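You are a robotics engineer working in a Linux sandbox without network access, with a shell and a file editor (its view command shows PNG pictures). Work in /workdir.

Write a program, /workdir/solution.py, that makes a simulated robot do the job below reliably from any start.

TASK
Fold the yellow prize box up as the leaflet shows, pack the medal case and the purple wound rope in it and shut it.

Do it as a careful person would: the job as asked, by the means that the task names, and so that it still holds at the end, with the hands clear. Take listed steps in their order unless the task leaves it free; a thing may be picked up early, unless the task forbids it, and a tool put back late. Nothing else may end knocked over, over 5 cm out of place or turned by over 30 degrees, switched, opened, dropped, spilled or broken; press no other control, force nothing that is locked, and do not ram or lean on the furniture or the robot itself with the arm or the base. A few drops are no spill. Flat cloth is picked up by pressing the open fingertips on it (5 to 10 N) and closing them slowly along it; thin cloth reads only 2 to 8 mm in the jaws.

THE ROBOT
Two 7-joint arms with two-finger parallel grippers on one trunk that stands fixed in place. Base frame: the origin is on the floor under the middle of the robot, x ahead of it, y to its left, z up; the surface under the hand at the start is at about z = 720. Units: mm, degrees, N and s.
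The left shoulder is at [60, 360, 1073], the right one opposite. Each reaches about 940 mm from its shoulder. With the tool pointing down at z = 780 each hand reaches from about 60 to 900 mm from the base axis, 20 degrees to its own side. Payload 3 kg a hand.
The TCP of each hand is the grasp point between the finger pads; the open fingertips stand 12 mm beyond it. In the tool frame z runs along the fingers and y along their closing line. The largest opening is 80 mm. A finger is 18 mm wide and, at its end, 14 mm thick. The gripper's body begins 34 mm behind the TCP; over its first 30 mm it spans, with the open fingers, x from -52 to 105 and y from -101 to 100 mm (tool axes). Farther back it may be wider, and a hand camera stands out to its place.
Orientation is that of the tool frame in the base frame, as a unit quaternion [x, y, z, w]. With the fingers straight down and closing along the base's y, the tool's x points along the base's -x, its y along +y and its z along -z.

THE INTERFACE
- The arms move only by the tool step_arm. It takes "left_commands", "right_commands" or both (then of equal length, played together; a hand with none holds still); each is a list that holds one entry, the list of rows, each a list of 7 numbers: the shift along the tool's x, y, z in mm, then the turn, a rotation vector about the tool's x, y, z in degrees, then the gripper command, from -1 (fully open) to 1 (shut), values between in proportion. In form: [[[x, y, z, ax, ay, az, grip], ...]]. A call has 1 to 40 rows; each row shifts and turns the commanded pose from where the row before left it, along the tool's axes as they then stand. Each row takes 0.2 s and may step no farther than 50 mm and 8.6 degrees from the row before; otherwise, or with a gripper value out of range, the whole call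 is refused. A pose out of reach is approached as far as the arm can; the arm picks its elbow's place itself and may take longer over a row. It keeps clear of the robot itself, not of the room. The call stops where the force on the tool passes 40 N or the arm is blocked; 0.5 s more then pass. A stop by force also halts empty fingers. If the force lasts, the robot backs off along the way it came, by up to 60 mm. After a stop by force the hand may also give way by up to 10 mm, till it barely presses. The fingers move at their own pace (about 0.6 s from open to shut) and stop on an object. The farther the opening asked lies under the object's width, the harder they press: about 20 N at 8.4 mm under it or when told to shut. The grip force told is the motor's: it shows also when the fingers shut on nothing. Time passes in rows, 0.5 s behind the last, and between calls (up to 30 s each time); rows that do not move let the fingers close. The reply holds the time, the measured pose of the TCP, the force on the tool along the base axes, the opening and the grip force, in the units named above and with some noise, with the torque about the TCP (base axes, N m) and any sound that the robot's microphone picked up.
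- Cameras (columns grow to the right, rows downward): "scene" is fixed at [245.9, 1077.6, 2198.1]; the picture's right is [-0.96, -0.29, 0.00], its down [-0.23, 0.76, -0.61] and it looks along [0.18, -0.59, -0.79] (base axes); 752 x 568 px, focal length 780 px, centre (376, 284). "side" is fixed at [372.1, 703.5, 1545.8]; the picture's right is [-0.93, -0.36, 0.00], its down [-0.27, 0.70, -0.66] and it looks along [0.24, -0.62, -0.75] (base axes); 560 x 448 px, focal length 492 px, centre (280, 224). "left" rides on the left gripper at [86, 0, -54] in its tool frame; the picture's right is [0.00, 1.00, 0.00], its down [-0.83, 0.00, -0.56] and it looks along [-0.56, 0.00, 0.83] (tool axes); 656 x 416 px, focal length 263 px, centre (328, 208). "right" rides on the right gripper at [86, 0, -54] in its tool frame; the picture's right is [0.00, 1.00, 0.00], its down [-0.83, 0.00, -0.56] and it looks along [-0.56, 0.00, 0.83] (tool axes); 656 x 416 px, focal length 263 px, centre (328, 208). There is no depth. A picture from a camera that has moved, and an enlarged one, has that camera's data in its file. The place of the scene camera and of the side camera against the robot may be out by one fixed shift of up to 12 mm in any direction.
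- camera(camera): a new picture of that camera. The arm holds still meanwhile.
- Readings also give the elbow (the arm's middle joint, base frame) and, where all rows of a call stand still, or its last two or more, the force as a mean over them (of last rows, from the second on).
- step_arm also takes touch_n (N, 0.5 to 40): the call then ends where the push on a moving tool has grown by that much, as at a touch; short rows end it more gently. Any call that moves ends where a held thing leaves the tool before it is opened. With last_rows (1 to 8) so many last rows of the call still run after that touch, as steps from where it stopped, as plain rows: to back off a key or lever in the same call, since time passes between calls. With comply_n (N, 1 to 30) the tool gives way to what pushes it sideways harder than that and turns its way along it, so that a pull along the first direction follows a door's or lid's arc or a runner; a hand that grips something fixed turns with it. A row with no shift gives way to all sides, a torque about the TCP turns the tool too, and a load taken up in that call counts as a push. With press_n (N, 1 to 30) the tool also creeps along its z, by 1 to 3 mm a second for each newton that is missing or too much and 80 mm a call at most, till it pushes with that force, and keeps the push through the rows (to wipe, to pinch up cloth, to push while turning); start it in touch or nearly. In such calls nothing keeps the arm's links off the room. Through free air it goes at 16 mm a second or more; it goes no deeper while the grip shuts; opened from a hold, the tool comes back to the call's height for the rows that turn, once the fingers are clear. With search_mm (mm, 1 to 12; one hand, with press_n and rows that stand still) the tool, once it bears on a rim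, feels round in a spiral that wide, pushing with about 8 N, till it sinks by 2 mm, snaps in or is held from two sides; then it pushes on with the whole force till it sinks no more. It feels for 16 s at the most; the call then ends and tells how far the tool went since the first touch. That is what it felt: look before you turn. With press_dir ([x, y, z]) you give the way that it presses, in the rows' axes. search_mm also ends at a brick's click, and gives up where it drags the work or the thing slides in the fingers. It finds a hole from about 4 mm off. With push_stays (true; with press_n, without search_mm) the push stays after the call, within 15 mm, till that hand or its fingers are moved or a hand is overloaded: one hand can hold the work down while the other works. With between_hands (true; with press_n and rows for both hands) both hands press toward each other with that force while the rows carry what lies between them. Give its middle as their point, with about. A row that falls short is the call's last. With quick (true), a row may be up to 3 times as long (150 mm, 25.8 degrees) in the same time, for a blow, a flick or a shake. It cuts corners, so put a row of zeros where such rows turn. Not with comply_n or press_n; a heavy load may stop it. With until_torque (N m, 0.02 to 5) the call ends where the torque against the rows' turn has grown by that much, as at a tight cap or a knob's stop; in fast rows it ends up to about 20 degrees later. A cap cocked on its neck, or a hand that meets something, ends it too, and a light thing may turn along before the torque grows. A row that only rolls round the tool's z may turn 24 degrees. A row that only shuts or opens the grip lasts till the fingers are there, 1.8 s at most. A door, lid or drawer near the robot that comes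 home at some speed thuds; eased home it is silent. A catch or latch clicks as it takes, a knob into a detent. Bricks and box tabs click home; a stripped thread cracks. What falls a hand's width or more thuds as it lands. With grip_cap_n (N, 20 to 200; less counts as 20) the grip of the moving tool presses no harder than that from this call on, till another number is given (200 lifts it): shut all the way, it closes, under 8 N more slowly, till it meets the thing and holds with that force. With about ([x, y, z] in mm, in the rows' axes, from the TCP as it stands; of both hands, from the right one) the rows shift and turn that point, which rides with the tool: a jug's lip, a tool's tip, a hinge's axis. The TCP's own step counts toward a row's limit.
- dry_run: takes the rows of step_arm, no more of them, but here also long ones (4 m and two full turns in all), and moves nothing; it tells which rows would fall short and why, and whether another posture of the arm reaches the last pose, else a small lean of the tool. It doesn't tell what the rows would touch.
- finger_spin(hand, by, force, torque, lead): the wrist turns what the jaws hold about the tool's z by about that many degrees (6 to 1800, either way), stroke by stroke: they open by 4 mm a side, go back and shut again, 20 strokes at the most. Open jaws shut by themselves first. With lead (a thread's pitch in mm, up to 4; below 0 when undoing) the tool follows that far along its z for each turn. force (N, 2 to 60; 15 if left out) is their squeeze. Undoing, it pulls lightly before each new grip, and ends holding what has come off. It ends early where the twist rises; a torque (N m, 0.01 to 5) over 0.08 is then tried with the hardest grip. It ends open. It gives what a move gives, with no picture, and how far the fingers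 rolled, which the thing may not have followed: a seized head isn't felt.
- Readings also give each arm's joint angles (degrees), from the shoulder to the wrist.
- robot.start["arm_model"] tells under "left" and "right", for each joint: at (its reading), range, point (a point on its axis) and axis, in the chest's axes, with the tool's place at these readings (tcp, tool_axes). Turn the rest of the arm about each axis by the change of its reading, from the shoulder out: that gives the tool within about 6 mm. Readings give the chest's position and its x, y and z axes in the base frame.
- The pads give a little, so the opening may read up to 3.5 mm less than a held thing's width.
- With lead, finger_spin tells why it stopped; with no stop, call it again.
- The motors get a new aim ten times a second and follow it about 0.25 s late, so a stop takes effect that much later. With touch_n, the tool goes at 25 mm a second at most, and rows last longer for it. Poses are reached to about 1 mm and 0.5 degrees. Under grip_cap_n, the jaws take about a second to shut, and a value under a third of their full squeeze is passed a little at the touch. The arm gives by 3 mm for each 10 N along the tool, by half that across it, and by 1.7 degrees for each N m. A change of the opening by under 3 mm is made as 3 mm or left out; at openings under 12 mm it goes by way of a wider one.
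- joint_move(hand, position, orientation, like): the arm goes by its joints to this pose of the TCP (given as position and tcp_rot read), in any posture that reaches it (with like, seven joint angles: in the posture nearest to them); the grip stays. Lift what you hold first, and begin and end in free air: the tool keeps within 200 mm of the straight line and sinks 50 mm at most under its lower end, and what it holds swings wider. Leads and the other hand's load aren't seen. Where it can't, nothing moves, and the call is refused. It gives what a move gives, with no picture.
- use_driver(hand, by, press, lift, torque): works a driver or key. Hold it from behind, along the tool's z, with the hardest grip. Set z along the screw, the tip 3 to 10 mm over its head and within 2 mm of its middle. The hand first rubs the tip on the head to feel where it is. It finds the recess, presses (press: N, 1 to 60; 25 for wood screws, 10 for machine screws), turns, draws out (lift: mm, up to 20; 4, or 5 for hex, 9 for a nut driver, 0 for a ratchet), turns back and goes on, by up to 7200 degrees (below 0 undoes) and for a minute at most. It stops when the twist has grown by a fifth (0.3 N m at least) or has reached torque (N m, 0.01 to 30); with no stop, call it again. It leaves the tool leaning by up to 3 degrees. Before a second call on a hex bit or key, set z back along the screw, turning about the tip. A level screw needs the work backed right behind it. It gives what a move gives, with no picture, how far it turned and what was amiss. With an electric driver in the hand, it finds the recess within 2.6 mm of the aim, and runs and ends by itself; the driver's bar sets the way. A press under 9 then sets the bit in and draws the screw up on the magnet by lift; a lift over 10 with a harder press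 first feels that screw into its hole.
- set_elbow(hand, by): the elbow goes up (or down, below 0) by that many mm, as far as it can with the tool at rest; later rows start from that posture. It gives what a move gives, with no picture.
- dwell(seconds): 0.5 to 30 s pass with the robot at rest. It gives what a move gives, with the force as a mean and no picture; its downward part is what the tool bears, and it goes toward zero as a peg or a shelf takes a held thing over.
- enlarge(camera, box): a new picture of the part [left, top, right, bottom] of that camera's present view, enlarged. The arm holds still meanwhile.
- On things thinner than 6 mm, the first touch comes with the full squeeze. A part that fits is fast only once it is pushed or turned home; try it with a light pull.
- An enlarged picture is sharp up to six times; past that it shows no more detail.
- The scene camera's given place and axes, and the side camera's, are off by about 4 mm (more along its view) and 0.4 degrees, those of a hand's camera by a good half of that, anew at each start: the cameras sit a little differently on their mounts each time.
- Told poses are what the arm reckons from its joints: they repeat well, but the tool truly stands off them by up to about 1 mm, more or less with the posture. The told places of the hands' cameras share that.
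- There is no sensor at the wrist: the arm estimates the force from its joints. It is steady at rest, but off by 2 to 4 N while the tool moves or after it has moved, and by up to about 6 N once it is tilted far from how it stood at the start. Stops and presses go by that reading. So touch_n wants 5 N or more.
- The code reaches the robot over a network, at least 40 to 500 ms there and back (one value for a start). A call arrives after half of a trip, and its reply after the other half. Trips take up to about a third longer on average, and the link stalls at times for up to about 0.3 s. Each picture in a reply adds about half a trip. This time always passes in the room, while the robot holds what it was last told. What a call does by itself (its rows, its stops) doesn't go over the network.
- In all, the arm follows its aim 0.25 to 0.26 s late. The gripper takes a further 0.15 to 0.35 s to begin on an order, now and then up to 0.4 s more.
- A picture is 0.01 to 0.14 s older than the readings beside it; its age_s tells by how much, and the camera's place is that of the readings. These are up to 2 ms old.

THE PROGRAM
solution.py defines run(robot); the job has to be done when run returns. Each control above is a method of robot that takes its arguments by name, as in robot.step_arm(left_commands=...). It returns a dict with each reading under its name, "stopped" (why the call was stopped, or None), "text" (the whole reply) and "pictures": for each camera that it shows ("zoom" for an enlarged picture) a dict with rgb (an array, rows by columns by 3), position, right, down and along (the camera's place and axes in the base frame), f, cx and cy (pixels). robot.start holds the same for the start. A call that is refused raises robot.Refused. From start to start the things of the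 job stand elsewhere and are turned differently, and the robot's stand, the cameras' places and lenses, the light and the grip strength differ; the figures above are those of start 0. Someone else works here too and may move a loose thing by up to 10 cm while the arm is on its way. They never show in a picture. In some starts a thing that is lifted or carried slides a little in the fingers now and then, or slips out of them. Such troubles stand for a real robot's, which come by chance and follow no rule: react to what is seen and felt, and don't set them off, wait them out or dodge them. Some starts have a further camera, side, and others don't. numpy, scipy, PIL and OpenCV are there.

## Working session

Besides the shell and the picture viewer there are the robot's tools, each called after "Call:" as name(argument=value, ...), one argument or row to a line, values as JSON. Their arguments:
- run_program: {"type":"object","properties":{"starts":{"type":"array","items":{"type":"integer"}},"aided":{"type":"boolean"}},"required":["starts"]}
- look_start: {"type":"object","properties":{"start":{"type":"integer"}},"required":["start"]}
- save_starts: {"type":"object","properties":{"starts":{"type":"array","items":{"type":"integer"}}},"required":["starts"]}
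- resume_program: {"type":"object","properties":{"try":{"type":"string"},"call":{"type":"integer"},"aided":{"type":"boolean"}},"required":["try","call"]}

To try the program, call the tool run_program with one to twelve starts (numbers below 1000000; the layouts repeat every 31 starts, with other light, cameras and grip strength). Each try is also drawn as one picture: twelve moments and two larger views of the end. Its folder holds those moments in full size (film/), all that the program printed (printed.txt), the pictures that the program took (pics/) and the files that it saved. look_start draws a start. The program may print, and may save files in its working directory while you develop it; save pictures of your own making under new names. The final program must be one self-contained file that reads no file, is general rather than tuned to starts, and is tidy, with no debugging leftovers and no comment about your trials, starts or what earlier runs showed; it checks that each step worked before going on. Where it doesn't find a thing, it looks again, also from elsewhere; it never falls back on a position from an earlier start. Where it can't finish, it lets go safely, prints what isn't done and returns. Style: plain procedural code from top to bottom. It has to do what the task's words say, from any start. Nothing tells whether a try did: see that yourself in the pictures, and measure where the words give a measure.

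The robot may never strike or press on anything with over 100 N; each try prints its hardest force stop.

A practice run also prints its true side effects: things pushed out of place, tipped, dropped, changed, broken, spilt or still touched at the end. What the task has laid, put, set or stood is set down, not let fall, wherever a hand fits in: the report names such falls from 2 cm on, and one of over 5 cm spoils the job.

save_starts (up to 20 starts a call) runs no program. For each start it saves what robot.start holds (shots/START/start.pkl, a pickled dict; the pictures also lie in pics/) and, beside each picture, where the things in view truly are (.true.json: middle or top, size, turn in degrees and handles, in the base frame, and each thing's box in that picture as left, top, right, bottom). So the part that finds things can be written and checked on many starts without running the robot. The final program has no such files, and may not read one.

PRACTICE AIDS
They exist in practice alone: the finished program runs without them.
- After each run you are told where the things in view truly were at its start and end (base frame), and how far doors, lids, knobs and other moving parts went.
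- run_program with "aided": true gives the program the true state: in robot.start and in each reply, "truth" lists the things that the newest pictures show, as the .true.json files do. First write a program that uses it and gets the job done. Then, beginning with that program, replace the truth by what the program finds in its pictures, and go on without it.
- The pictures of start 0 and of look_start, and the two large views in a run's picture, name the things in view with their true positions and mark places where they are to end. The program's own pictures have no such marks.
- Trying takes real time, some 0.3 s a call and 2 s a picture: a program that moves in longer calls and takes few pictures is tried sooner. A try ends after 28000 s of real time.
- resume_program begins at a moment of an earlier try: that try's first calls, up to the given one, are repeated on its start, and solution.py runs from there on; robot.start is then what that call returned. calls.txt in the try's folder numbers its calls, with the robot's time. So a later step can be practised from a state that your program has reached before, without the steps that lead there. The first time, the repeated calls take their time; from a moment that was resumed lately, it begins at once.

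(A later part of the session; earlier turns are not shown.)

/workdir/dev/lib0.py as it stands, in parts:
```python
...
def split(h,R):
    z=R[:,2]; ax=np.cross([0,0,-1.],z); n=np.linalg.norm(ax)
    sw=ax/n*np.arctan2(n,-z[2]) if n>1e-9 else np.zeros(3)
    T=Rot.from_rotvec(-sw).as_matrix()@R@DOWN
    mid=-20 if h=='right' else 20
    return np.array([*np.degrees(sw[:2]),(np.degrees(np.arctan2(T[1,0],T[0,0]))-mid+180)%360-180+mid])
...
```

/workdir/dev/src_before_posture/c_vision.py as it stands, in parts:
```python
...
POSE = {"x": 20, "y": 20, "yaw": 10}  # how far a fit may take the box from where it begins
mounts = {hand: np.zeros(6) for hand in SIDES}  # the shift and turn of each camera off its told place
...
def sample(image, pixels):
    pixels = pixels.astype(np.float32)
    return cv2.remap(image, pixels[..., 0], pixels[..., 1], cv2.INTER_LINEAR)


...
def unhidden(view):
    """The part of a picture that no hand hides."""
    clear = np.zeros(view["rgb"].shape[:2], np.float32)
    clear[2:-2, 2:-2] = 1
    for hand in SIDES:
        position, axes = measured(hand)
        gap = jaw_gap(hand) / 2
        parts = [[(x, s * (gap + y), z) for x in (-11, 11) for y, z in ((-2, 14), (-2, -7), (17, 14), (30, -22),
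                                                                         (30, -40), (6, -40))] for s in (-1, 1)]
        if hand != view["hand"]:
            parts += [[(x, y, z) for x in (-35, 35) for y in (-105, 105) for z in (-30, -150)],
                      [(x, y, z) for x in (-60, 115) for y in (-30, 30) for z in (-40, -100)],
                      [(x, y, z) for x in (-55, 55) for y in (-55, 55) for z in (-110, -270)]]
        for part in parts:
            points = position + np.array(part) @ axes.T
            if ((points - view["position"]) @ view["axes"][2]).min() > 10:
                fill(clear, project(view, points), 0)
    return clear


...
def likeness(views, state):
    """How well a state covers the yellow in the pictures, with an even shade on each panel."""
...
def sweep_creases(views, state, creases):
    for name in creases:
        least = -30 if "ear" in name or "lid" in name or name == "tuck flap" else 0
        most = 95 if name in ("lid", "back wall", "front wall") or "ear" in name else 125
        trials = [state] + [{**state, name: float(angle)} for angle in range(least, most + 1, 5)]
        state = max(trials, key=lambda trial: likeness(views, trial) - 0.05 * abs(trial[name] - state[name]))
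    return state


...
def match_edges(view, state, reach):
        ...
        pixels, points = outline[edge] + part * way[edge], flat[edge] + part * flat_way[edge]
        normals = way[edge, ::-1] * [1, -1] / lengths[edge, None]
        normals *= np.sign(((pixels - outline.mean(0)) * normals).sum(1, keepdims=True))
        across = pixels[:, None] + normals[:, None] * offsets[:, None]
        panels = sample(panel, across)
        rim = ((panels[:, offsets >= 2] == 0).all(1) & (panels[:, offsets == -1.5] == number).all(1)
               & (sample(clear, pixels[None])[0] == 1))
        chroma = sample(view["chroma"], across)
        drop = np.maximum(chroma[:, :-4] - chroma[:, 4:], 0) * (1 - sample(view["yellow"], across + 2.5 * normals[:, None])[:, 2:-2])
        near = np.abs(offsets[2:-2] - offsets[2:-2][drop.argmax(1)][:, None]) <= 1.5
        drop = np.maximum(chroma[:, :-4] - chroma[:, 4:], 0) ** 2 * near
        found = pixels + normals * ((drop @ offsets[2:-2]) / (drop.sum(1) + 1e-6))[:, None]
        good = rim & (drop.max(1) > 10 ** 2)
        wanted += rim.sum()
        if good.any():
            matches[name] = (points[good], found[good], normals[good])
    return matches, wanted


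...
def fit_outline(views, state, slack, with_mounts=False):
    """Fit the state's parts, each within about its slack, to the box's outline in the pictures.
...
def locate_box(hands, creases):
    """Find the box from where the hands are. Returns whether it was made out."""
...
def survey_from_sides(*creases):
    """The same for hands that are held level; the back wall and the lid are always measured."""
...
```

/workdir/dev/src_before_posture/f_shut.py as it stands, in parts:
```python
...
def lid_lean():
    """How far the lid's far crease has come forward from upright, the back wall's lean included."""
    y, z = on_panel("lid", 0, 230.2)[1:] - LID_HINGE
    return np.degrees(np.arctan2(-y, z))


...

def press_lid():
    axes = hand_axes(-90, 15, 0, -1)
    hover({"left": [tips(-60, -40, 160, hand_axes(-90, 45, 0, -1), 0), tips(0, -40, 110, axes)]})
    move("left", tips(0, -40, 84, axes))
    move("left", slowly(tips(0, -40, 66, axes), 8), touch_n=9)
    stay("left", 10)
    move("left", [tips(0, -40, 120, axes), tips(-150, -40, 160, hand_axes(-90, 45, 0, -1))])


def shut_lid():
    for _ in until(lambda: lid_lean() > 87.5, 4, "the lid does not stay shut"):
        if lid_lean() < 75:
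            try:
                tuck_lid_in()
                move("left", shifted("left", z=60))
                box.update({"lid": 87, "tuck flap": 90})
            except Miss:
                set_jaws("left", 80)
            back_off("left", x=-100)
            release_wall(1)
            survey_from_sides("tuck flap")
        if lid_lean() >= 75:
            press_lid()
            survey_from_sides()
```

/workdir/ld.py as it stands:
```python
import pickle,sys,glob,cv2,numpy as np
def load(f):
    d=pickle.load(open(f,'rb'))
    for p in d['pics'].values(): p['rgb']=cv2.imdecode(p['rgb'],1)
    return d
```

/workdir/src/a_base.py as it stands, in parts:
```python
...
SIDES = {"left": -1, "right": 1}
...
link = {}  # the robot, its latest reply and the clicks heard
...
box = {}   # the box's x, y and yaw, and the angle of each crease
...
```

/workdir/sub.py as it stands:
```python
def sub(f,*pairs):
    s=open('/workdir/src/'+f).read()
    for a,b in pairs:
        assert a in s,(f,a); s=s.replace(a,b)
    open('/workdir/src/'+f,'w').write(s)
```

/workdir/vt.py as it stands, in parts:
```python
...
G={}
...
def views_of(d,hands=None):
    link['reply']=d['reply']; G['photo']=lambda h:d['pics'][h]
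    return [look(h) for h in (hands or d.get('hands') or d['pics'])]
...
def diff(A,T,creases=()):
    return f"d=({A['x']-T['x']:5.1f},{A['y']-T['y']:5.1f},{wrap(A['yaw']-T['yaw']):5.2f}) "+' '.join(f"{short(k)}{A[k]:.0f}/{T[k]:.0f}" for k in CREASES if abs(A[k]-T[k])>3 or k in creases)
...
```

View /tmp/o.png

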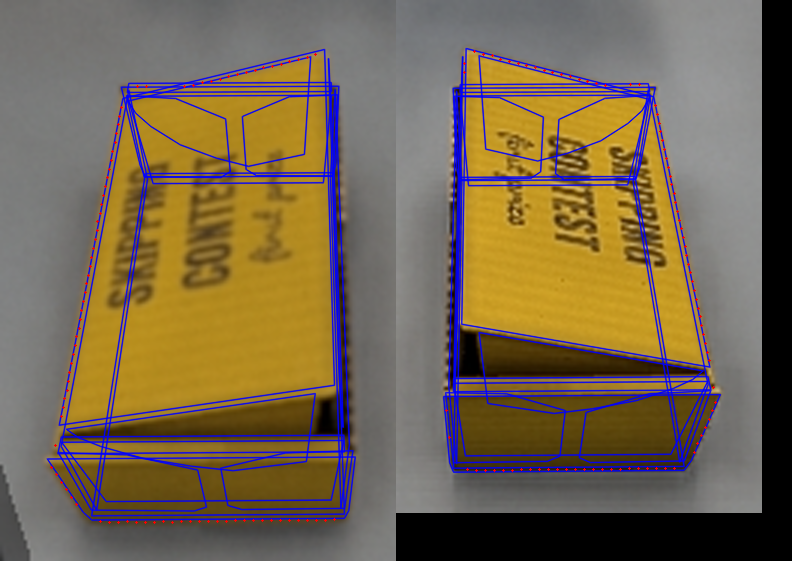

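```bash
cd /workdir; cat > v6.py <<'E'
from vt import *
for i in (13,14):
    d=load(f'runs/125_start147/d{i:03d}.pkl'); mounts.update(d['mounts']); v=views_of(d); s=d['found']; T=d['true']
    print(diff(s,T,('lid',)), likeness(v,s), likeness(v,T))
    print([ (a,round(likeness(v,{**s,'lid':a}))) for a in range(60,106,5)])
    print([ (a,round(likeness(v,{**T,'lid':a}))) for a in range(60,106,5)])
    for st in (s,T,{**s,'lid':75}):
        f,sh=fit_outline(v,st,{**POSE,'lid':3,'back wall':3}); print(diff(f,T,('lid',)),sh)
    print([ (round(likeness([a],s)),round(likeness([a],T))) for a in v])
E
python3 v6.py
```

```text
d=(  2.9,  1.0, 0.06) l101/73 tf80/102 liw90/87 riw90/87 4332.646484123281 4721.502522889816
[(60, 3347), (65, 3591), (70, 3886), (75, 4077), (80, 4016), (85, 4090), (90, 4144), (95, 4316), (100, 4336), (105, 4296)]
[(60, 4079), (65, 4292), (70, 4570), (75, 4732), (80, 4532), (85, 4397), (90, 4338), (95, 4286), (100, 4346), (105, 4316)]
d=(  4.0,  1.0, 0.07) l101/73 tf80/102 liw90/87 riw90/87 0.759656652360515
d=( -0.0,  1.0, 0.03) l74/73 0.9567567567567568
d=(  0.3,  1.0, 0.06) l74/73 tf80/102 liw90/87 riw90/87 0.7051792828685259
[(2613, 2701), (1720, 2021)]
d=(  2.3,  0.8, 0.13) l100/74 tf80/102 riw90/87 4220.971376583679 4717.373470882827
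[(60, 3298), (65, 3518), (70, 3795), (75, 4119), (80, 4073), (85, 4092), (90, 4140), (95, 4226), (100, 4221), (105, 4204)]
[(60, 4049), (65, 4255), (70, 4515), (75, 4728), (80, 4558), (85, 4443), (90, 4261), (95, 4240), (100, 4311), (105, 4280)]
d=(  4.2,  0.8, 0.11) l100/74 tf80/102 riw90/87 0.7455357142857143
d=(  0.2,  0.8, 0.09) l75/74 0.9518716577540107
d=(  0.5,  0.8, 0.04) l75/74 tf80/102 riw90/87 0.701195219123506
[(2318, 2427), (1903, 2291)]
```

```bash
cd /workdir; python3 - <<'E'
from sub import sub
sub('c_vision.py',('''        state = max(trials, key=lambda trial: likeness(views, trial) - 0.05''','''        if name == "lid" and "tuck flap" in creases:
            trials += [{**trial, "tuck flap": 105.0} for trial in trials]
        state = max(trials, key=lambda trial: likeness(views, trial) - 0.05'''))
sub('f_shut.py',('''lambda: lid_lean() > 87.5, 4''','''lambda: 87.5 < lid_lean() < 96, 4'''),
('''            press_lid()
            survey_from_sides()''','''            press_lid()
            survey_from_sides("tuck flap")'''))
E
cat > v7.py <<'E'
from vt import *
from multiprocessing import Pool
import pickle
def one(f):
    d=pickle.load(open(f,'rb'))
    if d['kind']!='box' or not ('shut_lid' in d['where'] or 'crease_tuck' in d['where']): return None
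    d=load(f); mounts.update(d['mounts']); link['reply']=d['reply']; G['photo']=lambda h:d['pics'][h]
    box.update(d['prior']); ok=locate_box(SIDES,('lid','back wall','tuck flap')); a=lid_lean(); s=dict(box); box.update(d['true']); t=lid_lean()
    return f[5:-4],d['where'][:6],ok,round(a,1),round(t,1),round(s['tuck flap']),round(d['true']['tuck flap']),round(np.hypot(s['x']-box['x'],s['y']-box['y']),1)
fs=sorted(glob.glob('runs/11[0-3]_*/d0[2-5]*.pkl')+glob.glob('runs/125_*/d*.pkl'))
R=[r for r in Pool(6).map(one,fs) if r]
print(len(R))
for r in R:
    if abs(r[3]-r[4])>2.5 or not r[2] or r[7]>2 or (r[4]<80 and abs(r[5]-r[6])>5) or '125_' in r[0]: print(*r)
v=np.array([r[3:5] for r in R if r[4]>88]); print(v.min(0),v.max(0),len(v))
E
nproc; python3 v7.py
```

```text
2
67
112_start140/d038 shut_l True 96.3 96.3 90 90 2.1
113_start149/d042 shut_l True 86.0 86.0 90 90 2.5
113_start149/d043 shut_l True 90.9 90.9 90 90 2.5
125_start147/d012 crease True -0.0 -0.0 44 44 0.5
125_start147/d013 shut_l True 75.3 74.0 120 102 1.5
125_start147/d014 shut_l True 75.9 75.1 100 102 0.9
[88.1 88.1] [97.7 97.7] 30
```

```bash
cd /workdir; python3 - <<'E'
from sub import sub
sub('f_shut.py',('''lambda: 87.5 < lid_lean() < 96, 4''','''lambda: lid_lean() > 87.5, 4'''))
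sub('c_vision.py',
('''        parts = [[(x, s * (gap + y), z) for x in (-11, 11) for y, z in ((-2, 14), (-2, -7), (17, 14), (30, -22),
                                                                         (30, -40), (6, -40))] for s in (-1, 1)]
''','''        finger = ((-2, 14), (-2, -7), (17, 14), (30, -22), (30, -40), (6, -40))
        parts = [[(x, sign * (gap + y), z) for x in (-11, 11) for y, z in finger] for sign in (-1, 1)]
'''),
('''        drop = np.maximum(chroma[:, :-4] - chroma[:, 4:], 0) * (1 - sample(view["yellow"], across + 2.5 * normals[:, None])[:, 2:-2])
        near = np.abs(offsets[2:-2] - offsets[2:-2][drop.argmax(1)][:, None]) <= 1.5
        drop = np.maximum(chroma[:, :-4] - chroma[:, 4:], 0) ** 2 * near
        found = pixels + normals * ((drop @ offsets[2:-2]) / (drop.sum(1) + 1e-6))[:, None]
        good = rim & (drop.max(1) > 10 ** 2)
''','''        drop = np.maximum(chroma[:, :-4] - chroma[:, 4:], 0)
        beyond = sample(view["yellow"], across + 2.5 * normals[:, None])[:, 2:-2]
        steepest = offsets[2:-2][(drop * (1 - beyond)).argmax(1)]
        weight = drop ** 2 * (np.abs(offsets[2:-2] - steepest[:, None]) <= 1.5)
        found = pixels + normals * ((weight @ offsets[2:-2]) / (weight.sum(1) + 1e-6))[:, None]
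        good = rim & (weight.max(1) > 10 ** 2)
'''))
E
./b; awk 'length>120{print FILENAME": "FNR": "length}' solution.py; python3 -m pyflakes solution.py 2>&1 | head; python3 - <<'E'
import ast,re
s=open('/workdir/solution.py').read(); t=ast.parse(s)
for n in t.body:
    names=[n.name] if isinstance(n,(ast.FunctionDef,ast.ClassDef)) else [x.id for a in getattr(n,'targets',[]) for x in ast.walk(a) if isinstance(x,ast.Name)]
    for k in names:
        if len(re.findall(r'\b'+k+r'\b',s))<2: print('unused',k)
L=s.split('\n')
for i,l in enumerate(L):
    if (l.startswith('# -----') ) and not(L[i-1]=='' and L[i-2]=='' and L[i-3]!='' and L[i+1]==''): print('blank',i+1,l[-25:])
print(len(L))
E
cp solution.py dev/final_candidate_1.py; ./b src/aid.py src/cmp.py
```

```text
python3.13: No module named pyflakes
blank 1066 e medal case and the rope
1554
```

Call:
run_program(
  starts=[155,160,162,157,165,170],
  aided=true,
)

```text
start 155: the program ran to its end; ended at 895 s after 422 calls; force stops 2, the hardest at 40 N; side effects: none; picture: runs/126_start155/film.png
truly, at the start (base frame, mm): yellow prize box middle [582.0, 120.0, 721.0], turned -52.0 degrees; medal case middle [542.0, -258.0, 728.0], turned 31.0 degrees; yellow prize box inside top [585.0, 123.0, 723.0], turned -52.0 degrees; purple wound rope middle [705.0, 407.0, 736.0], turned -161.0 degrees; yellow prize box left inner wall middle [453.0, 286.0, 721.0], turned to 0.0 degrees (shut 90.0, open 0.0); yellow prize box left wall top middle [475.0, 257.0, 721.0], turned to 0.0 degrees (shut 90.0, open 0.0); yellow prize box left back ear middle [574.0, 272.0, 721.0], turned to 0.0 degrees (shut 90.0, open 0.0); yellow prize box left outer wall middle [498.0, 228.0, 721.0],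 turned to -0.0 degrees (shut 90.0, open 0.0); yellow prize box left lid wing middle [649.0, 321.0, 721.0], turned to 0.0 degrees (shut 90.0, open 0.0); yellow prize box left front ear middle [436.0, 164.0, 721.0], turned to -0.0 degrees (shut 90.0, open 0.0); yellow prize box right front ear middle [590.0, -32.0, 721.0], turned to -0.0 degrees (shut 90.0, open 0.0); yellow prize box back wall middle [652.0, 175.0, 721.0], turned to -0.0 degrees (shut 90.0, open 0.0); yellow prize box right inner wall middle [711.0, -45.0, 721.0], turned to 0.0 degrees (shut 90.0, open 0.0); yellow prize box right wall top middle [689.0, -17.0, 721.0], turned to 0.0 degrees (shut 90.0, open 0.0); yellow prize box lid middle [721.0, 229.0, 721.0], turned to -0.0 degrees (shut 90.0, open 0.0); yellow prize box right outer wall middle [666.0, 12.0, 721.0], turned to -0.0 degrees (shut 90.0, open 0.0)
truly, at the end (base frame, mm): yellow prize box middle [537.0, 46.0, 721.0], turned -89.0 degrees; medal case middle [530.0, 46.0, 731.0], turned 91.0 degrees; yellow prize box inside top [541.0, 46.0, 723.0], turned -89.0 degrees; purple wound rope middle [535.0, 39.0, 756.0], turned -178.0 degrees; yellow prize box left wall top middle [535.0, 146.0, 788.0], turned to 92.6 degrees (shut 90.0, open 0.0); yellow prize box right wall top middle [539.0, -55.0, 788.0], turned to 93.1 degrees (shut 90.0, open 0.0); yellow prize box left front ear middle [504.0, 145.0, 754.0], turned to 89.5 degrees (shut 90.0, open 0.0); yellow prize box left outer wall middle [535.0, 149.0, 755.0], turned to 89.6 degrees (shut 90.0, open 0.0); yellow prize box right outer wall middle [539.0, -58.0, 755.0], turned to 89.6 degrees (shut 90.0, open 0.0); yellow prize box right front ear middle [508.0, -55.0, 754.0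], turned to 89.8 degrees (shut 90.0, open 0.0); yellow prize box left lid wing middle [537.0, 135.0, 762.0], turned to 95.1 degrees (shut 90.0, open 0.0); yellow prize box right lid wing middle [540.0, -44.0, 762.0], turned to 95.1 degrees (shut 90.0, open 0.0); yellow prize box left inner wall middle [535.0, 142.0, 755.0], turned to 86.8 degrees (shut 90.0, open 0.0); yellow prize box right inner wall middle [539.0, -51.0, 755.0], turned to 86.3 degrees (shut 90.0, open 0.0); yellow prize box left back ear middle [565.0, 146.0, 753.0], turned to 89.5 degrees (shut 90.0, open 0.0); yellow prize box right back ear middle [569.0, -54.0, 753.0], turned to 89.5 degrees (shut 90.0, open 0.0)
truly, parts that move: yellow prize box left inner wall turns from 90 (shut) to 0 (open) degrees: 0 at the start, 0 to 113.3 on the way, 86.8 at the end; yellow prize box left wall top turns from 90 (shut) to 0 (open) degrees: 0 at the start, 0 to 98 on the way, 92.6 at the end; yellow prize box left back ear turns from 90 (shut) to 0 (open) degrees: 0 at the start, 0 to 156.4 on the way, 89.5 at the end; yellow prize box left outer wall turns from 90 (shut) to 0 (open) degrees: -0 at the start, -0.3 to 90.4 on the way, 89.6 at the end; yellow prize box left lid wing turns from 90 (shut) to 0 (open) degrees: 0 at the start, -1.4 to 167.7 on the way, 95.1 at the end; yellow prize box left front ear turns from 90 (shut) to 0 (open) degrees: -0 at the start, -38.7 to 160.8 on the way, 89.5 at the end; yellow prize box right front ear turns from 90 (shut) to 0 (open) degrees: -0 at the start, -38.7 to 162 on the way, 89.8 at the end; yellow prize box back wall turns from 90 (shut) to 0 (open) degrees: -0 at the start, -0.1 to 91.1 on the way, 91 at the end

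start 160: the program ran to its end; ended at 1044 s after 510 calls; force stops 1, the hardest at 40 N; side effects: none; picture: runs/126_start160/film.png
truly, at the start (base frame, mm): yellow prize box middle [612.0, 18.0, 721.0], turned -167.0 degrees; medal case middle [530.0, -450.0, 728.0], turned -75.0 degrees; yellow prize box inside top [613.0, 14.0, 723.0], turned -167.0 degrees; purple wound rope middle [539.0, 349.0, 736.0], turned -166.0 degrees; yellow prize box tuck flap middle [670.0, -235.0, 721.0], turned to -0.0 degrees (shut 90.0, open 0.0); yellow prize box right lid wing middle [538.0, -180.0, 721.0], turned to 0.0 degrees (shut 90.0, open 0.0); yellow prize box lid middle [651.0, -154.0, 721.0], turned to -0.0 degrees (shut 90.0, open 0.0); yellow prize box front wall middle [592.0, 105.0, 721.0], turned to 0.0 degrees (shut 90.0, open 0.0); yellow prize box right front ear middle [471.0, 76.0, 721.0], turned to -0.0 degrees (shut 90.0, open 0.0); yellow prize box right back ear middle [510.0, -95.0, 721.0], turned to 0.0 degrees (shut 90.0, open 0.0); yellow prize box left front ear middle [714.0, 131.0, 721.0], turned to -0.0 degrees (shut 90.0, open 0.0); yellow prize box back wall middle [632.0, -69.0, 721.0], turned to -0.0 degrees (shut 90.0, open 0.0); yellow prize box left lid wing middle [765.0, -128.0, 721.0], turned to 0.0 degrees (shut 90.0, open 0.0); yellow prize box right outer wall middle [478.0, -13.0, 721.0], turned to -0.0 degrees (shut 90.0, open 0.0); yellow prize box right wall top middle [442.0, -21.0, 721.0], turned to -0.0 degrees (shut 90.0, open 0.0); yellow prize box left outer wall middle [745.0, 49.0, 721.0], turned to -0.0 degrees (shut 90.0, open 0.0)
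truly, at the end (base frame, mm): yellow prize box middle [536.0, 42.0, 721.0], turned -89.0 degrees; medal case middle [529.0, 41.0, 731.0], turned -89.0 degrees; yellow prize box inside top [540.0, 42.0, 723.0], turned -89.0 degrees; purple wound rope middle [537.0, 47.0, 756.0], turned -1.0 degrees; yellow prize box left wall top middle [535.0, 142.0, 788.0], turned to 92.0 degrees (shut 90.0, open 0.0); yellow prize box right wall top middle [537.0, -58.0, 788.0], turned to 92.9 degrees (shut 90.0, open 0.0); yellow prize box left outer wall middle [535.0, 146.0, 755.0], turned to 89.6 degrees (shut 90.0, open 0.0); yellow prize box right front ear middle [506.0, -59.0, 754.0], turned to 89.5 degrees (shut 90.0, open 0.0); yellow prize box right outer wall middle [538.0, -61.0, 755.0], turned to 89.6 degrees (shut 90.0, open 0.0); yellow prize box left lid wing middle [536.0, 131.0, 762.0], turned to 96.3 degrees (shut 90.0, open 0.0); yellow prize box right lid wing middle [539.0, -48.0, 762.0], turned to 94.8 degrees (shut 90.0, open 0.0); yellow prize box left inner wall middle [535.0, 138.0, 755.0], turned to 87.3 degrees (shut 90.0, open 0.0); yellow prize box right inner wall middle [537.0, -54.0, 755.0], turned to 86.4 degrees (shut 90.0, open 0.0); yellow prize box left back ear middle [565.0, 143.0, 753.0], turned to 89.5 degrees (shut 90.0, open 0.0); yellow prize box right back ear middle [568.0, -58.0, 753.0], turned to 89.5 degrees (shut 90.0, open 0.0); yellow prize box lid middle [536.0, 42.0, 786.0], turned to 91.4 degrees (shut 90.0, open 0.0)
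truly, parts that move: yellow prize box tuck flap turns from 90 (shut) to 0 (open) degrees: -0 at the start, -0 to 113.6 on the way, 88.2 at the end; yellow prize box right lid wing turns from 90 (shut) to 0 (open) degrees: 0 at the start, 0 to 167.7 on the way, 94.8 at the end; yellow prize box lid turns from 90 (shut) to 0 (open) degrees: -0 at the start, -3 to 91.4 on the way, 91.4 at the end; yellow prize box front wall turns from 90 (shut) to 0 (open) degrees: 0 at the start, 0 to 149.5 on the way, 89.3 at the end; yellow prize box right front ear turns from 90 (shut) to 0 (open) degrees: -0 at the start, -38.4 to 158.4 on the way, 89.5 at the end; yellow prize box right back ear turns from 90 (shut) to 0 (open) degrees: 0 at the start, 0 to 154.8 on the way, 89.5 at the end; yellow prize box left front ear turns from 90 (shut) to 0 (open) degrees: -0 at the start, -38.4 to 161.7 on the way, 89.5 at the end; yellow prize box back wall turns from 90 (shut) to 0 (open) degrees: -0 at the start, -0.4 to 91.1 on the way, 91 at the end

start 162: the program ran to its end; ended at 927 s after 447 calls; force stops 1, the hardest at 40 N; side effects: none; picture: runs/126_start162/film.png
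truly, at the start (base frame, mm): yellow prize box middle [554.0, 107.0, 721.0], turned -77.0 degrees; medal case middle [763.0, -182.0, 728.0], turned -120.0 degrees; yellow prize box inside top [558.0, 108.0, 723.0], turned -77.0 degrees; purple wound rope middle [578.0, 473.0, 736.0], turned -109.0 degrees; yellow prize box left inner wall middle [507.0, 312.0, 721.0], turned to 0.0 degrees (shut 90.0, open 0.0); yellow prize box left wall top middle [515.0, 277.0, 721.0], turned to 0.0 degrees (shut 90.0, open 0.0); yellow prize box left outer wall middle [524.0, 241.0, 721.0], turned to -0.0 degrees (shut 90.0, open 0.0); yellow prize box left back ear middle [612.0, 248.0, 721.0], turned to 0.0 degrees (shut 90.0, open 0.0); yellow prize box left lid wing middle [700.0, 261.0, 721.0], turned to 0.0 degrees (shut 90.0, open 0.0); yellow prize box left front ear middle [441.0, 209.0, 721.0], turned to -0.0 degrees (shut 90.0, open 0.0); yellow prize box back wall middle [641.0, 127.0, 721.0], turned to -0.0 degrees (shut 90.0, open 0.0); yellow prize box lid middle [726.0, 147.0, 721.0], turned to -0.0 degrees (shut 90.0, open 0.0); yellow prize box front wall middle [468.0, 87.0, 721.0], turned to 0.0 degrees (shut 90.0, open 0.0); yellow prize box tuck flap middle [808.0, 166.0, 721.0], turned to -0.0 degrees (shut 90.0, open 0.0)
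truly, at the end (base frame, mm): yellow prize box middle [537.0, 44.0, 721.0], turned -90.0 degrees; medal case middle [530.0, 44.0, 731.0], turned -90.0 degrees; yellow prize box inside top [541.0, 44.0, 723.0], turned -90.0 degrees; yellow prize box right wall top middle [537.0, -57.0, 788.0], turned to 92.7 degrees (shut 90.0, open 0.0); yellow prize box left wall top middle [537.0, 144.0, 788.0], turned to 92.4 degrees (shut 90.0, open 0.0); yellow prize box right front ear middle [506.0, -57.0, 754.0], turned to 89.5 degrees (shut 90.0, open 0.0); yellow prize box left front ear middle [505.0, 144.0, 754.0], turned to 89.5 degrees (shut 90.0, open 0.0); yellow prize box right outer wall middle [537.0, -60.0, 755.0], turned to 89.6 degrees (shut 90.0, open 0.0); yellow prize box left outer wall middle [537.0, 147.0, 755.0], turned to 89.6 degrees (shut 90.0, open 0.0); yellow prize box right lid wing middle [538.0, -46.0, 762.0], turned to 96.1 degrees (shut 90.0, open 0.0); yellow prize box left lid wing middle [538.0, 133.0, 762.0], turned to 96.9 degrees (shut 90.0, open 0.0); yellow prize box right inner wall middle [537.0, -53.0, 755.0], turned to 86.6 degrees (shut 90.0, open 0.0); yellow prize box left inner wall middle [537.0, 140.0, 755.0], turned to 86.9 degrees (shut 90.0, open 0.0); yellow prize box right back ear middle [567.0, -56.0, 753.0], turned to 89.5 degrees (shut 90.0, open 0.0); yellow prize box left back ear middle [567.0, 144.0, 753.0], turned to 89.5 degrees (shut 90.0, open 0.0); yellow prize box lid middle [537.0, 44.0, 786.0], turned to 91.4 degrees (shut 90.0, open 0.0)
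truly, parts that move: yellow prize box left inner wall turns from 90 (shut) to 0 (open) degrees: 0 at the start, 0 to 112.5 on the way, 86.9 at the end; yellow prize box left wall top turns from 90 (shut) to 0 (open) degrees: 0 at the start, 0 to 98 on the way, 92.4 at the end; yellow prize box left outer wall turns from 90 (shut) to 0 (open) degrees: -0 at the start, -0.2 to 90.4 on the way, 89.6 at the end; yellow prize box left back ear turns from 90 (shut) to 0 (open) degrees: 0 at the start, 0 to 156.3 on the way, 89.5 at the end; yellow prize box left lid wing turns from 90 (shut) to 0 (open) degrees: 0 at the start, -1.7 to 169.7 on the way, 96.9 at the end; yellow prize box left front ear turns from 90 (shut) to 0 (open) degrees: -0 at the start, -36.1 to 158.6 on the way, 89.5 at the end; yellow prize box back wall turns from 90 (shut) to 0 (open) degrees: -0 at the start, -0.1 to 91.1 on the way, 91.1 at the end; yellow prize box lid turns from 90 (shut) to 0 (open) degrees: -0 at the start, -2.4 to 91.4 on the way, 91.4 at the end

start 157: the program ran to its end; ended at 1029 s after 478 calls; force stops 3, the hardest at 40 N; side effects: none; picture: runs/126_start157/film.png
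truly, at the start (base frame, mm): yellow prize box middle [454.0, -64.0, 721.0], turned -101.0 degrees; medal case middle [587.0, -337.0, 728.0], turned 145.0 degrees; yellow prize box inside top [458.0, -65.0, 723.0], turned -101.0 degrees; purple wound rope middle [543.0, 310.0, 736.0], turned -158.0 degrees; yellow prize box left back ear middle [564.0, 41.0, 721.0], turned to 0.0 degrees (shut 90.0, open 0.0); yellow prize box left inner wall middle [494.0, 142.0, 721.0], turned to 0.0 degrees (shut 90.0, open 0.0); yellow prize box left lid wing middle [649.0, 17.0, 721.0], turned to 0.0 degrees (shut 90.0, open 0.0); yellow prize box left wall top middle [487.0, 106.0, 721.0], turned to 0.0 degrees (shut 90.0, open 0.0); yellow prize box right lid wing middle [605.0, -212.0, 721.0], turned to 0.0 degrees (shut 90.0, open 0.0); yellow prize box left outer wall middle [480.0, 70.0, 721.0], turned to -0.0 degrees (shut 90.0, open 0.0); yellow prize box right back ear middle [517.0, -203.0, 721.0], turned to 0.0 degrees (shut 90.0, open 0.0); yellow prize box right inner wall middle [414.0, -271.0, 721.0], turned to 0.0 degrees (shut 90.0, open 0.0); yellow prize box right wall top middle [421.0, -235.0, 721.0], turned to 0.0 degrees (shut 90.0, open 0.0); leaflet middle [849.0, -248.0, 853.0], turned -96.0 degrees; yellow prize box right outer wall middle [428.0, -199.0, 721.0], turned to -0.0 degrees (shut 90.0, open 0.0); yellow prize box left front ear middle [392.0, 74.0, 721.0], turned to -0.0 degrees (shut 90.0, open 0.0)
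truly, at the end (base frame, mm): yellow prize box middle [536.0, 49.0, 721.0], turned -90.0 degrees; medal case middle [530.0, 49.0, 731.0], turned 90.0 degrees; yellow prize box inside top [540.0, 49.0, 723.0], turned -90.0 degrees; purple wound rope middle [536.0, 44.0, 756.0], turned -179.0 degrees; yellow prize box right wall top middle [537.0, -51.0, 788.0], turned to 92.0 degrees (shut 90.0, open 0.0); yellow prize box left wall top middle [535.0, 150.0, 788.0], turned to 92.2 degrees (shut 90.0, open 0.0); yellow prize box right outer wall middle [537.0, -54.0, 755.0], turned to 89.6 degrees (shut 90.0, open 0.0); yellow prize box right front ear middle [506.0, -51.0, 754.0], turned to 89.8 degrees (shut 90.0, open 0.0); yellow prize box left outer wall middle [535.0, 153.0, 755.0], turned to 89.6 degrees (shut 90.0, open 0.0); yellow prize box left front ear middle [504.0, 149.0, 754.0], turned to 89.5 degrees (shut 90.0, open 0.0); yellow prize box right lid wing middle [538.0, -40.0, 762.0], turned to 97.1 degrees (shut 90.0, open 0.0); yellow prize box left lid wing middle [537.0, 139.0, 762.0], turned to 94.9 degrees (shut 90.0, open 0.0); yellow prize box right inner wall middle [537.0, -47.0, 755.0], turned to 87.4 degrees (shut 90.0, open 0.0); yellow prize box left inner wall middle [535.0, 146.0, 755.0], turned to 87.2 degrees (shut 90.0, open 0.0); yellow prize box right back ear middle [567.0, -51.0, 753.0], turned to 89.5 degrees (shut 90.0, open 0.0); yellow prize box left back ear middle [566.0, 150.0, 753.0], turned to 89.5 degrees (shut 90.0, open 0.0)
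truly, parts that move: yellow prize box left back ear turns from 90 (shut) to 0 (open) degrees: 0 at the start, 0 to 155.8 on the way, 89.5 at the end; yellow prize box left inner wall turns from 90 (shut) to 0 (open) degrees: 0 at the start, 0 to 115.6 on the way, 87.2 at the end; yellow prize box left lid wing turns from 90 (shut) to 0 (open) degrees: 0 at the start, -2.1 to 167.3 on the way, 94.9 at the end; yellow prize box left wall top turns from 90 (shut) to 0 (open) degrees: 0 at the start, 0 to 98 on the way, 92.2 at the end; yellow prize box right lid wing turns from 90 (shut) to 0 (open) degrees: 0 at the start, 0 to 170.3 on the way, 97.1 at the end; yellow prize box left outer wall turns from 90 (shut) to 0 (open) degrees: -0 at the start, -0 to 90.4 on the way, 89.6 at the end; yellow prize box right back ear turns from 90 (shut) to 0 (open) degrees: 0 at the start, 0 to 156.2 on the way, 89.5 at the end; yellow prize box right inner wall turns from 90 (shut) to 0 (open) degrees: 0 at the start, -0.3 to 116.5 on the way, 87.4 at the end

start 165: the program ran to its end; ended at 945 s after 447 calls; force stops 0; side effects: none; picture: runs/126_start165/film.png
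truly, at the start (base frame, mm): yellow prize box middle [567.0, -110.0, 721.0], turned 56.0 degrees; medal case middle [716.0, -344.0, 728.0], turned 159.0 degrees; yellow prize box inside top [564.0, -108.0, 723.0], turned 56.0 degrees; purple wound rope middle [624.0, 254.0, 736.0], turned -28.0 degrees; yellow prize box right inner wall middle [686.0, 63.0, 721.0], turned to 0.0 degrees (shut 90.0, open 0.0); yellow prize box right back ear middle [565.0, 42.0, 721.0], turned to 0.0 degrees (shut 90.0, open 0.0); yellow prize box right wall top middle [665.0, 33.0, 721.0], turned to 0.0 degrees (shut 90.0, open 0.0); yellow prize box right lid wing middle [487.0, 86.0, 721.0], turned to 0.0 degrees (shut 90.0, open 0.0); yellow prize box right outer wall middle [644.0, 3.0, 721.0], turned to -0.0 degrees (shut 90.0, open 0.0); yellow prize box right front ear middle [710.0, -57.0, 721.0], turned to -0.0 degrees (shut 90.0, open 0.0); yellow prize box back wall middle [493.0, -60.0, 721.0], turned to -0.0 degrees (shut 90.0, open 0.0); yellow prize box lid middle [421.0, -11.0, 721.0], turned to -0.0 degrees (shut 90.0, open 0.0); yellow prize box tuck flap middle [352.0, 37.0, 721.0], turned to -0.0 degrees (shut 90.0, open 0.0)
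truly, at the end (base frame, mm): yellow prize box middle [538.0, 39.0, 721.0], turned -89.0 degrees; medal case middle [530.0, 38.0, 731.0], turned 91.0 degrees; yellow prize box inside top [542.0, 39.0, 723.0], turned -89.0 degrees; purple wound rope middle [538.0, 44.0, 756.0], turned 1.0 degrees; yellow prize box left wall top middle [536.0, 139.0, 788.0], turned to 90.9 degrees (shut 90.0, open 0.0); yellow prize box right wall top middle [541.0, -62.0, 788.0], turned to 90.6 degrees (shut 90.0, open 0.0); yellow prize box left front ear middle [505.0, 138.0, 754.0], turned to 89.5 degrees (shut 90.0, open 0.0); yellow prize box left outer wall middle [536.0, 142.0, 755.0], turned to 89.6 degrees (shut 90.0, open 0.0); yellow prize box left lid wing middle [538.0, 128.0, 762.0], turned to 95.7 degrees (shut 90.0, open 0.0); yellow prize box right front ear middle [509.0, -62.0, 754.0], turned to 89.6 degrees (shut 90.0, open 0.0); yellow prize box right outer wall middle [541.0, -65.0, 755.0], turned to 89.6 degrees (shut 90.0, open 0.0); yellow prize box left inner wall middle [537.0, 135.0, 755.0], turned to 88.4 degrees (shut 90.0, open 0.0); yellow prize box right lid wing middle [542.0, -50.0, 762.0], turned to 96.8 degrees (shut 90.0, open 0.0); yellow prize box right inner wall middle [540.0, -58.0, 755.0], turned to 88.8 degrees (shut 90.0, open 0.0); yellow prize box left back ear middle [567.0, 139.0, 753.0], turned to 89.5 degrees (shut 90.0, open 0.0); yellow prize box right back ear middle [571.0, -61.0, 753.0], turned to 89.5 degrees (shut 90.0, open 0.0)
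truly, parts that move: yellow prize box right inner wall turns from 90 (shut) to 0 (open) degrees: 0 at the start, -0.1 to 112.8 on the way, 88.8 at the end; yellow prize box right back ear turns from 90 (shut) to 0 (open) degrees: 0 at the start, 0 to 155 on the way, 89.5 at the end; yellow prize box right wall top turns from 90 (shut) to 0 (open) degrees: 0 at the start, -0.1 to 94.2 on the way, 90.6 at the end; yellow prize box right lid wing turns from 90 (shut) to 0 (open) degrees: 0 at the start, 0 to 169.3 on the way, 96.8 at the end; yellow prize box right outer wall turns from 90 (shut) to 0 (open) degrees: -0 at the start, -0 to 90.4 on the way, 89.6 at the end; yellow prize box right front ear turns from 90 (shut) to 0 (open) degrees: -0 at the start, -34.4 to 158.9 on the way, 89.6 at the end; yellow prize box back wall turns from 90 (shut) to 0 (open) degrees: -0 at the start, -0.2 to 91.1 on the way, 91 at the end; yellow prize box lid turns from 90 (shut) to 0 (open) degrees: -0 at the start, -2.9 to 91.4 on the way, 91.4 at the end

start 170: the program ran to its end; ended at 929 s after 442 calls; force stops 1, the hardest at 40 N; side effects: none; picture: runs/126_start170/film.png
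truly, at the start (base frame, mm): yellow prize box middle [460.0, -30.0, 721.0], turned -72.0 degrees; medal case middle [626.0, -230.0, 728.0], turned 151.0 degrees; yellow prize box inside top [464.0, -28.0, 723.0], turned -72.0 degrees; purple wound rope middle [554.0, 302.0, 736.0], turned 87.0 degrees; yellow prize box right inner wall middle [526.0, -229.0, 721.0], turned to 0.0 degrees (shut 90.0, open 0.0); yellow prize box right wall top middle [515.0, -195.0, 721.0], turned to 0.0 degrees (shut 90.0, open 0.0); yellow prize box left inner wall middle [394.0, 170.0, 721.0], turned to 0.0 degrees (shut 90.0, open 0.0); yellow prize box left wall top middle [406.0, 135.0, 721.0], turned to 0.0 degrees (shut 90.0, open 0.0); yellow prize box left back ear middle [504.0, 116.0, 721.0], turned to 0.0 degrees (shut 90.0, open 0.0); yellow prize box right outer wall middle [503.0, -160.0, 721.0], turned to -0.0 degrees (shut 90.0, open 0.0); yellow prize box right back ear middle [583.0, -120.0, 721.0], turned to 0.0 degrees (shut 90.0, open 0.0); yellow prize box left outer wall middle [417.0, 100.0, 721.0], turned to -0.0 degrees (shut 90.0, open 0.0); yellow prize box left lid wing middle [591.0, 137.0, 721.0], turned to 0.0 degrees (shut 90.0, open 0.0); yellow prize box right front ear middle [416.0, -175.0, 721.0], turned to -0.0 degrees (shut 90.0, open 0.0); yellow prize box right lid wing middle [664.0, -85.0, 721.0], turned to 0.0 degrees (shut 90.0, open 0.0); yellow prize box left front ear middle [338.0, 61.0, 721.0], turned to -0.0 degrees (shut 90.0, open 0.0)
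truly, at the end (base frame, mm): yellow prize box middle [538.0, 38.0, 721.0], turned -90.0 degrees; medal case middle [530.0, 37.0, 731.0], turned 89.0 degrees; yellow prize box inside top [542.0, 38.0, 723.0], turned -90.0 degrees; purple wound rope middle [536.0, 43.0, 756.0], turned 0.0 degrees; yellow prize box left wall top middle [538.0, 138.0, 788.0], turned to 91.1 degrees (shut 90.0, open 0.0); yellow prize box right wall top middle [539.0, -62.0, 788.0], turned to 92.9 degrees (shut 90.0, open 0.0); yellow prize box left outer wall middle [538.0, 141.0, 755.0], turned to 89.6 degrees (shut 90.0, open 0.0); yellow prize box left front ear middle [507.0, 138.0, 754.0], turned to 89.5 degrees (shut 90.0, open 0.0); yellow prize box right outer wall middle [539.0, -66.0, 755.0], turned to 89.6 degrees (shut 90.0, open 0.0); yellow prize box right front ear middle [507.0, -62.0, 754.0], turned to 89.5 degrees (shut 90.0, open 0.0); yellow prize box left lid wing middle [539.0, 129.0, 761.0], turned to 91.6 degrees (shut 90.0, open 0.0); yellow prize box left inner wall middle [538.0, 134.0, 755.0], turned to 88.3 degrees (shut 90.0, open 0.0); yellow prize box right lid wing middle [540.0, -52.0, 762.0], turned to 94.6 degrees (shut 90.0, open 0.0); yellow prize box right inner wall middle [539.0, -59.0, 755.0], turned to 86.4 degrees (shut 90.0, open 0.0); yellow prize box left back ear middle [568.0, 138.0, 753.0], turned to 89.5 degrees (shut 90.0, open 0.0); yellow prize box right back ear middle [569.0, -62.0, 753.0], turned to 89.5 degrees (shut 90.0, open 0.0)
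truly, parts that move: yellow prize box right inner wall turns from 90 (shut) to 0 (open) degrees: 0 at the start, -0.2 to 112.1 on the way, 86.4 at the end; yellow prize box right wall top turns from 90 (shut) to 0 (open) degrees: 0 at the start, -0.1 to 94 on the way, 92.9 at the end; yellow prize box left inner wall turns from 90 (shut) to 0 (open) degrees: 0 at the start, 0 to 106.6 on the way, 88.3 at the end; yellow prize box left wall top turns from 90 (shut) to 0 (open) degrees: 0 at the start, 0 to 98 on the way, 91.1 at the end; yellow prize box left back ear turns from 90 (shut) to 0 (open) degrees: 0 at the start, 0 to 156.9 on the way, 89.5 at the end; yellow prize box right outer wall turns from 90 (shut) to 0 (open) degrees: -0 at the start, -0 to 90.4 on the way, 89.6 at the end; yellow prize box right back ear turns from 90 (shut) to 0 (open) degrees: 0 at the start, 0 to 155.7 on the way, 89.5 at the end; yellow prize box left outer wall turns from 90 (shut) to 0 (open) degrees: -0 at the start, -0.1 to 90.4 on the way, 89.6 at the end
```

```bash
cd /workdir; ./an runs/126_*
```

```text
== runs/126_start155
 269   566    MISS build_side_wall/latch_side_wall stopped in row 4 (right hand): the force l[-199.9  -18.6  150.1] q[ 62  -5 -47 156  -7  28  22] r[9
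 422   895 END
   i9 mr2 sb5 41 rfw2 cb1 fbe4 ffe2 csf2 rbw1 bsw2 hrw1 p2 fw2 ctf1 sl2 | edge 398.0 | bw86 | medal True [-1.1 -5.5 11. ] 89 0 | purpl True [ 5.3 -0.6 36. ] 1 0 |  bw91 l92 tf95 1.0 err(0.4,-0.4,-0.1) rlwg!95
== runs/126_start157
  15    18 d0 first_look/share_out_items/note_item purpl [535. 316.] -65 err[-3.4 -5.8] 3.2 z736.0 tilt0
 478  1028 END
   i9 mr2 sb6 43 rfw5 cb1 fbe5 ffe2 csf2 rbw1 bsw2 hrw1 p2 fw2 ctf1 sl2 | edge 302.0 | bw86 | medal True [ 0.2 -7.5 11. ] 90 0 | purpl True [ 6.2 -0.4 36. ] 1 0 |  bw91 l89 tf105 1.0 err(1.3,0.5,-0.1) rlwg!97
== runs/126_start160
 510  1044 END
   i10 mr2 sb9 41 rfw3 cb2 fbe5 ffe2 csf2 rbw1 bsw2 hrw1 p2 fw2 ctf1 sl2 | edge 402.0 | bw86 | medal True [ 0.1 -8.1 11. ] -90 0 | purpl True [-4.9 -0.1 36. ] -2 0 |  bw91 l98 tf90 0.98 err(1.0,0.2,0.1)
== runs/126_start162
 447   927 END
   i10 mr1 sb6 41 rfw2 cb2 fbe4 ffe2 csf2 rbw1 bsw2 hrw1 p2 fw2 ctf1 sl2 | edge 402.0 | bw86 | medal True [ 0.1 -7.8 11. ] 90 0 | purpl True [ 6.2 -0.4 36. ] 0 0 |  bw91 l94 tf90 1.0 err(0.2,-0.1,0.3)
== runs/126_start165
  41    69 d4 make_room/slide_blank (550,-27,54)  0.97 err(-0.9,-2.6,-0.0)
 296   631 d25 hold_right_wall (540,37,-89) bw86 low22 0.97 err(-0.3,-3.2,-0.0)
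 323   689    MISS pack/lay_in_box/grip_across a finger came down on the medal case l[-196.6   -9.6  320.2] q[-25 -13  39 133  10  58 -72] r[381.7 174
 385   813    >> fold_wing stopped in row 9 (right hand): the held thing left the tool; the commanded pose is now the measured one
 399   842    >> fold_wing stopped in row 11 (left hand): the held thing left the tool; the commanded pose is now the measured one
 447   944 END
   i11 mr2 sb6 rfw2 cb1 fbe4 ffe2 csf2 rbw1 bsw2 hrw1 p3 fw2 ctf1 sl2 | edge 348.0 | bw85 | medal True [-0.8 -8.4 11. ] -90 0 | purpl True [-7.2 -0.3 36. ] 0 0 |  bw91 l92 tf105 1.0 err(1.7,-2.0,-0.1)
== runs/126_start170
 380   800    >> fold_wing stopped in row 9 (right hand): the held thing left the tool; the commanded pose is now the measured one
 394   829    >> fold_wing stopped in row 9 (left hand): the held thing left the tool; the commanded pose is now the measured one
 442   929 END
   i10 mr2 sb4 rfw4 41 cb1 fbe4 ffe2 csf2 rbw1 bsw2 hrw1 p2 fw2 ctf1 sl2 | edge 348.0 | bw84 | medal True [-0.3 -8.4 11. ] 89 0 | purpl True [-5.6 -2.1 36. ] -1 0 |  bw91 l93 tf90 1.0 err(0.9,-0.7,-0.2) llwg!92
```

```bash
cd /workdir; ls pics | head -50; grep -E "lay_in_box|note_item medal" runs/126_start165/log.txt | cut -c1-140
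```

```text
a.png
hand.png
leaf.png
m0.png
m1.png
m2.png
mo.png
rect.png
t0.png
t1.png
  15    18 d0 first_look/share_out_items/note_item medal [ 713. -345.] 69 err[ 1.7 -3.1] -0.0 z728.0 tilt0
  63   108 d7 make_room/park/find_item/note_item medal [ 716. -343.] 69 err[-1.4 -0.4] 0.4 z728.0 tilt0
 321   683 d27 pack/find_item/note_item medal [ 716. -343.] 69 err[-1.5 -0.2] 0.1 z728.0 tilt0
 323   689    MISS pack/lay_in_box/grip_across a finger came down on the medal case l[-196.6   -9.6  320.2] q[-25 -13  39 133  10  58 -72] r
 333   703 d29 pack/find_item/note_item medal [ 674. -313.] 66 err[-1.8  0.2] 0.5 z728.0 tilt0
 335   704 d30 pack/find_item/note_item medal [ 673. -313.] 65 err[-1.8 -0.9] 0.1 z728.0 tilt0
 351   739 d32 pack/find_item/note_item medal [530.  38.] 0 err[-1.4 -1.5] -0.5 z731.0 tilt0
```

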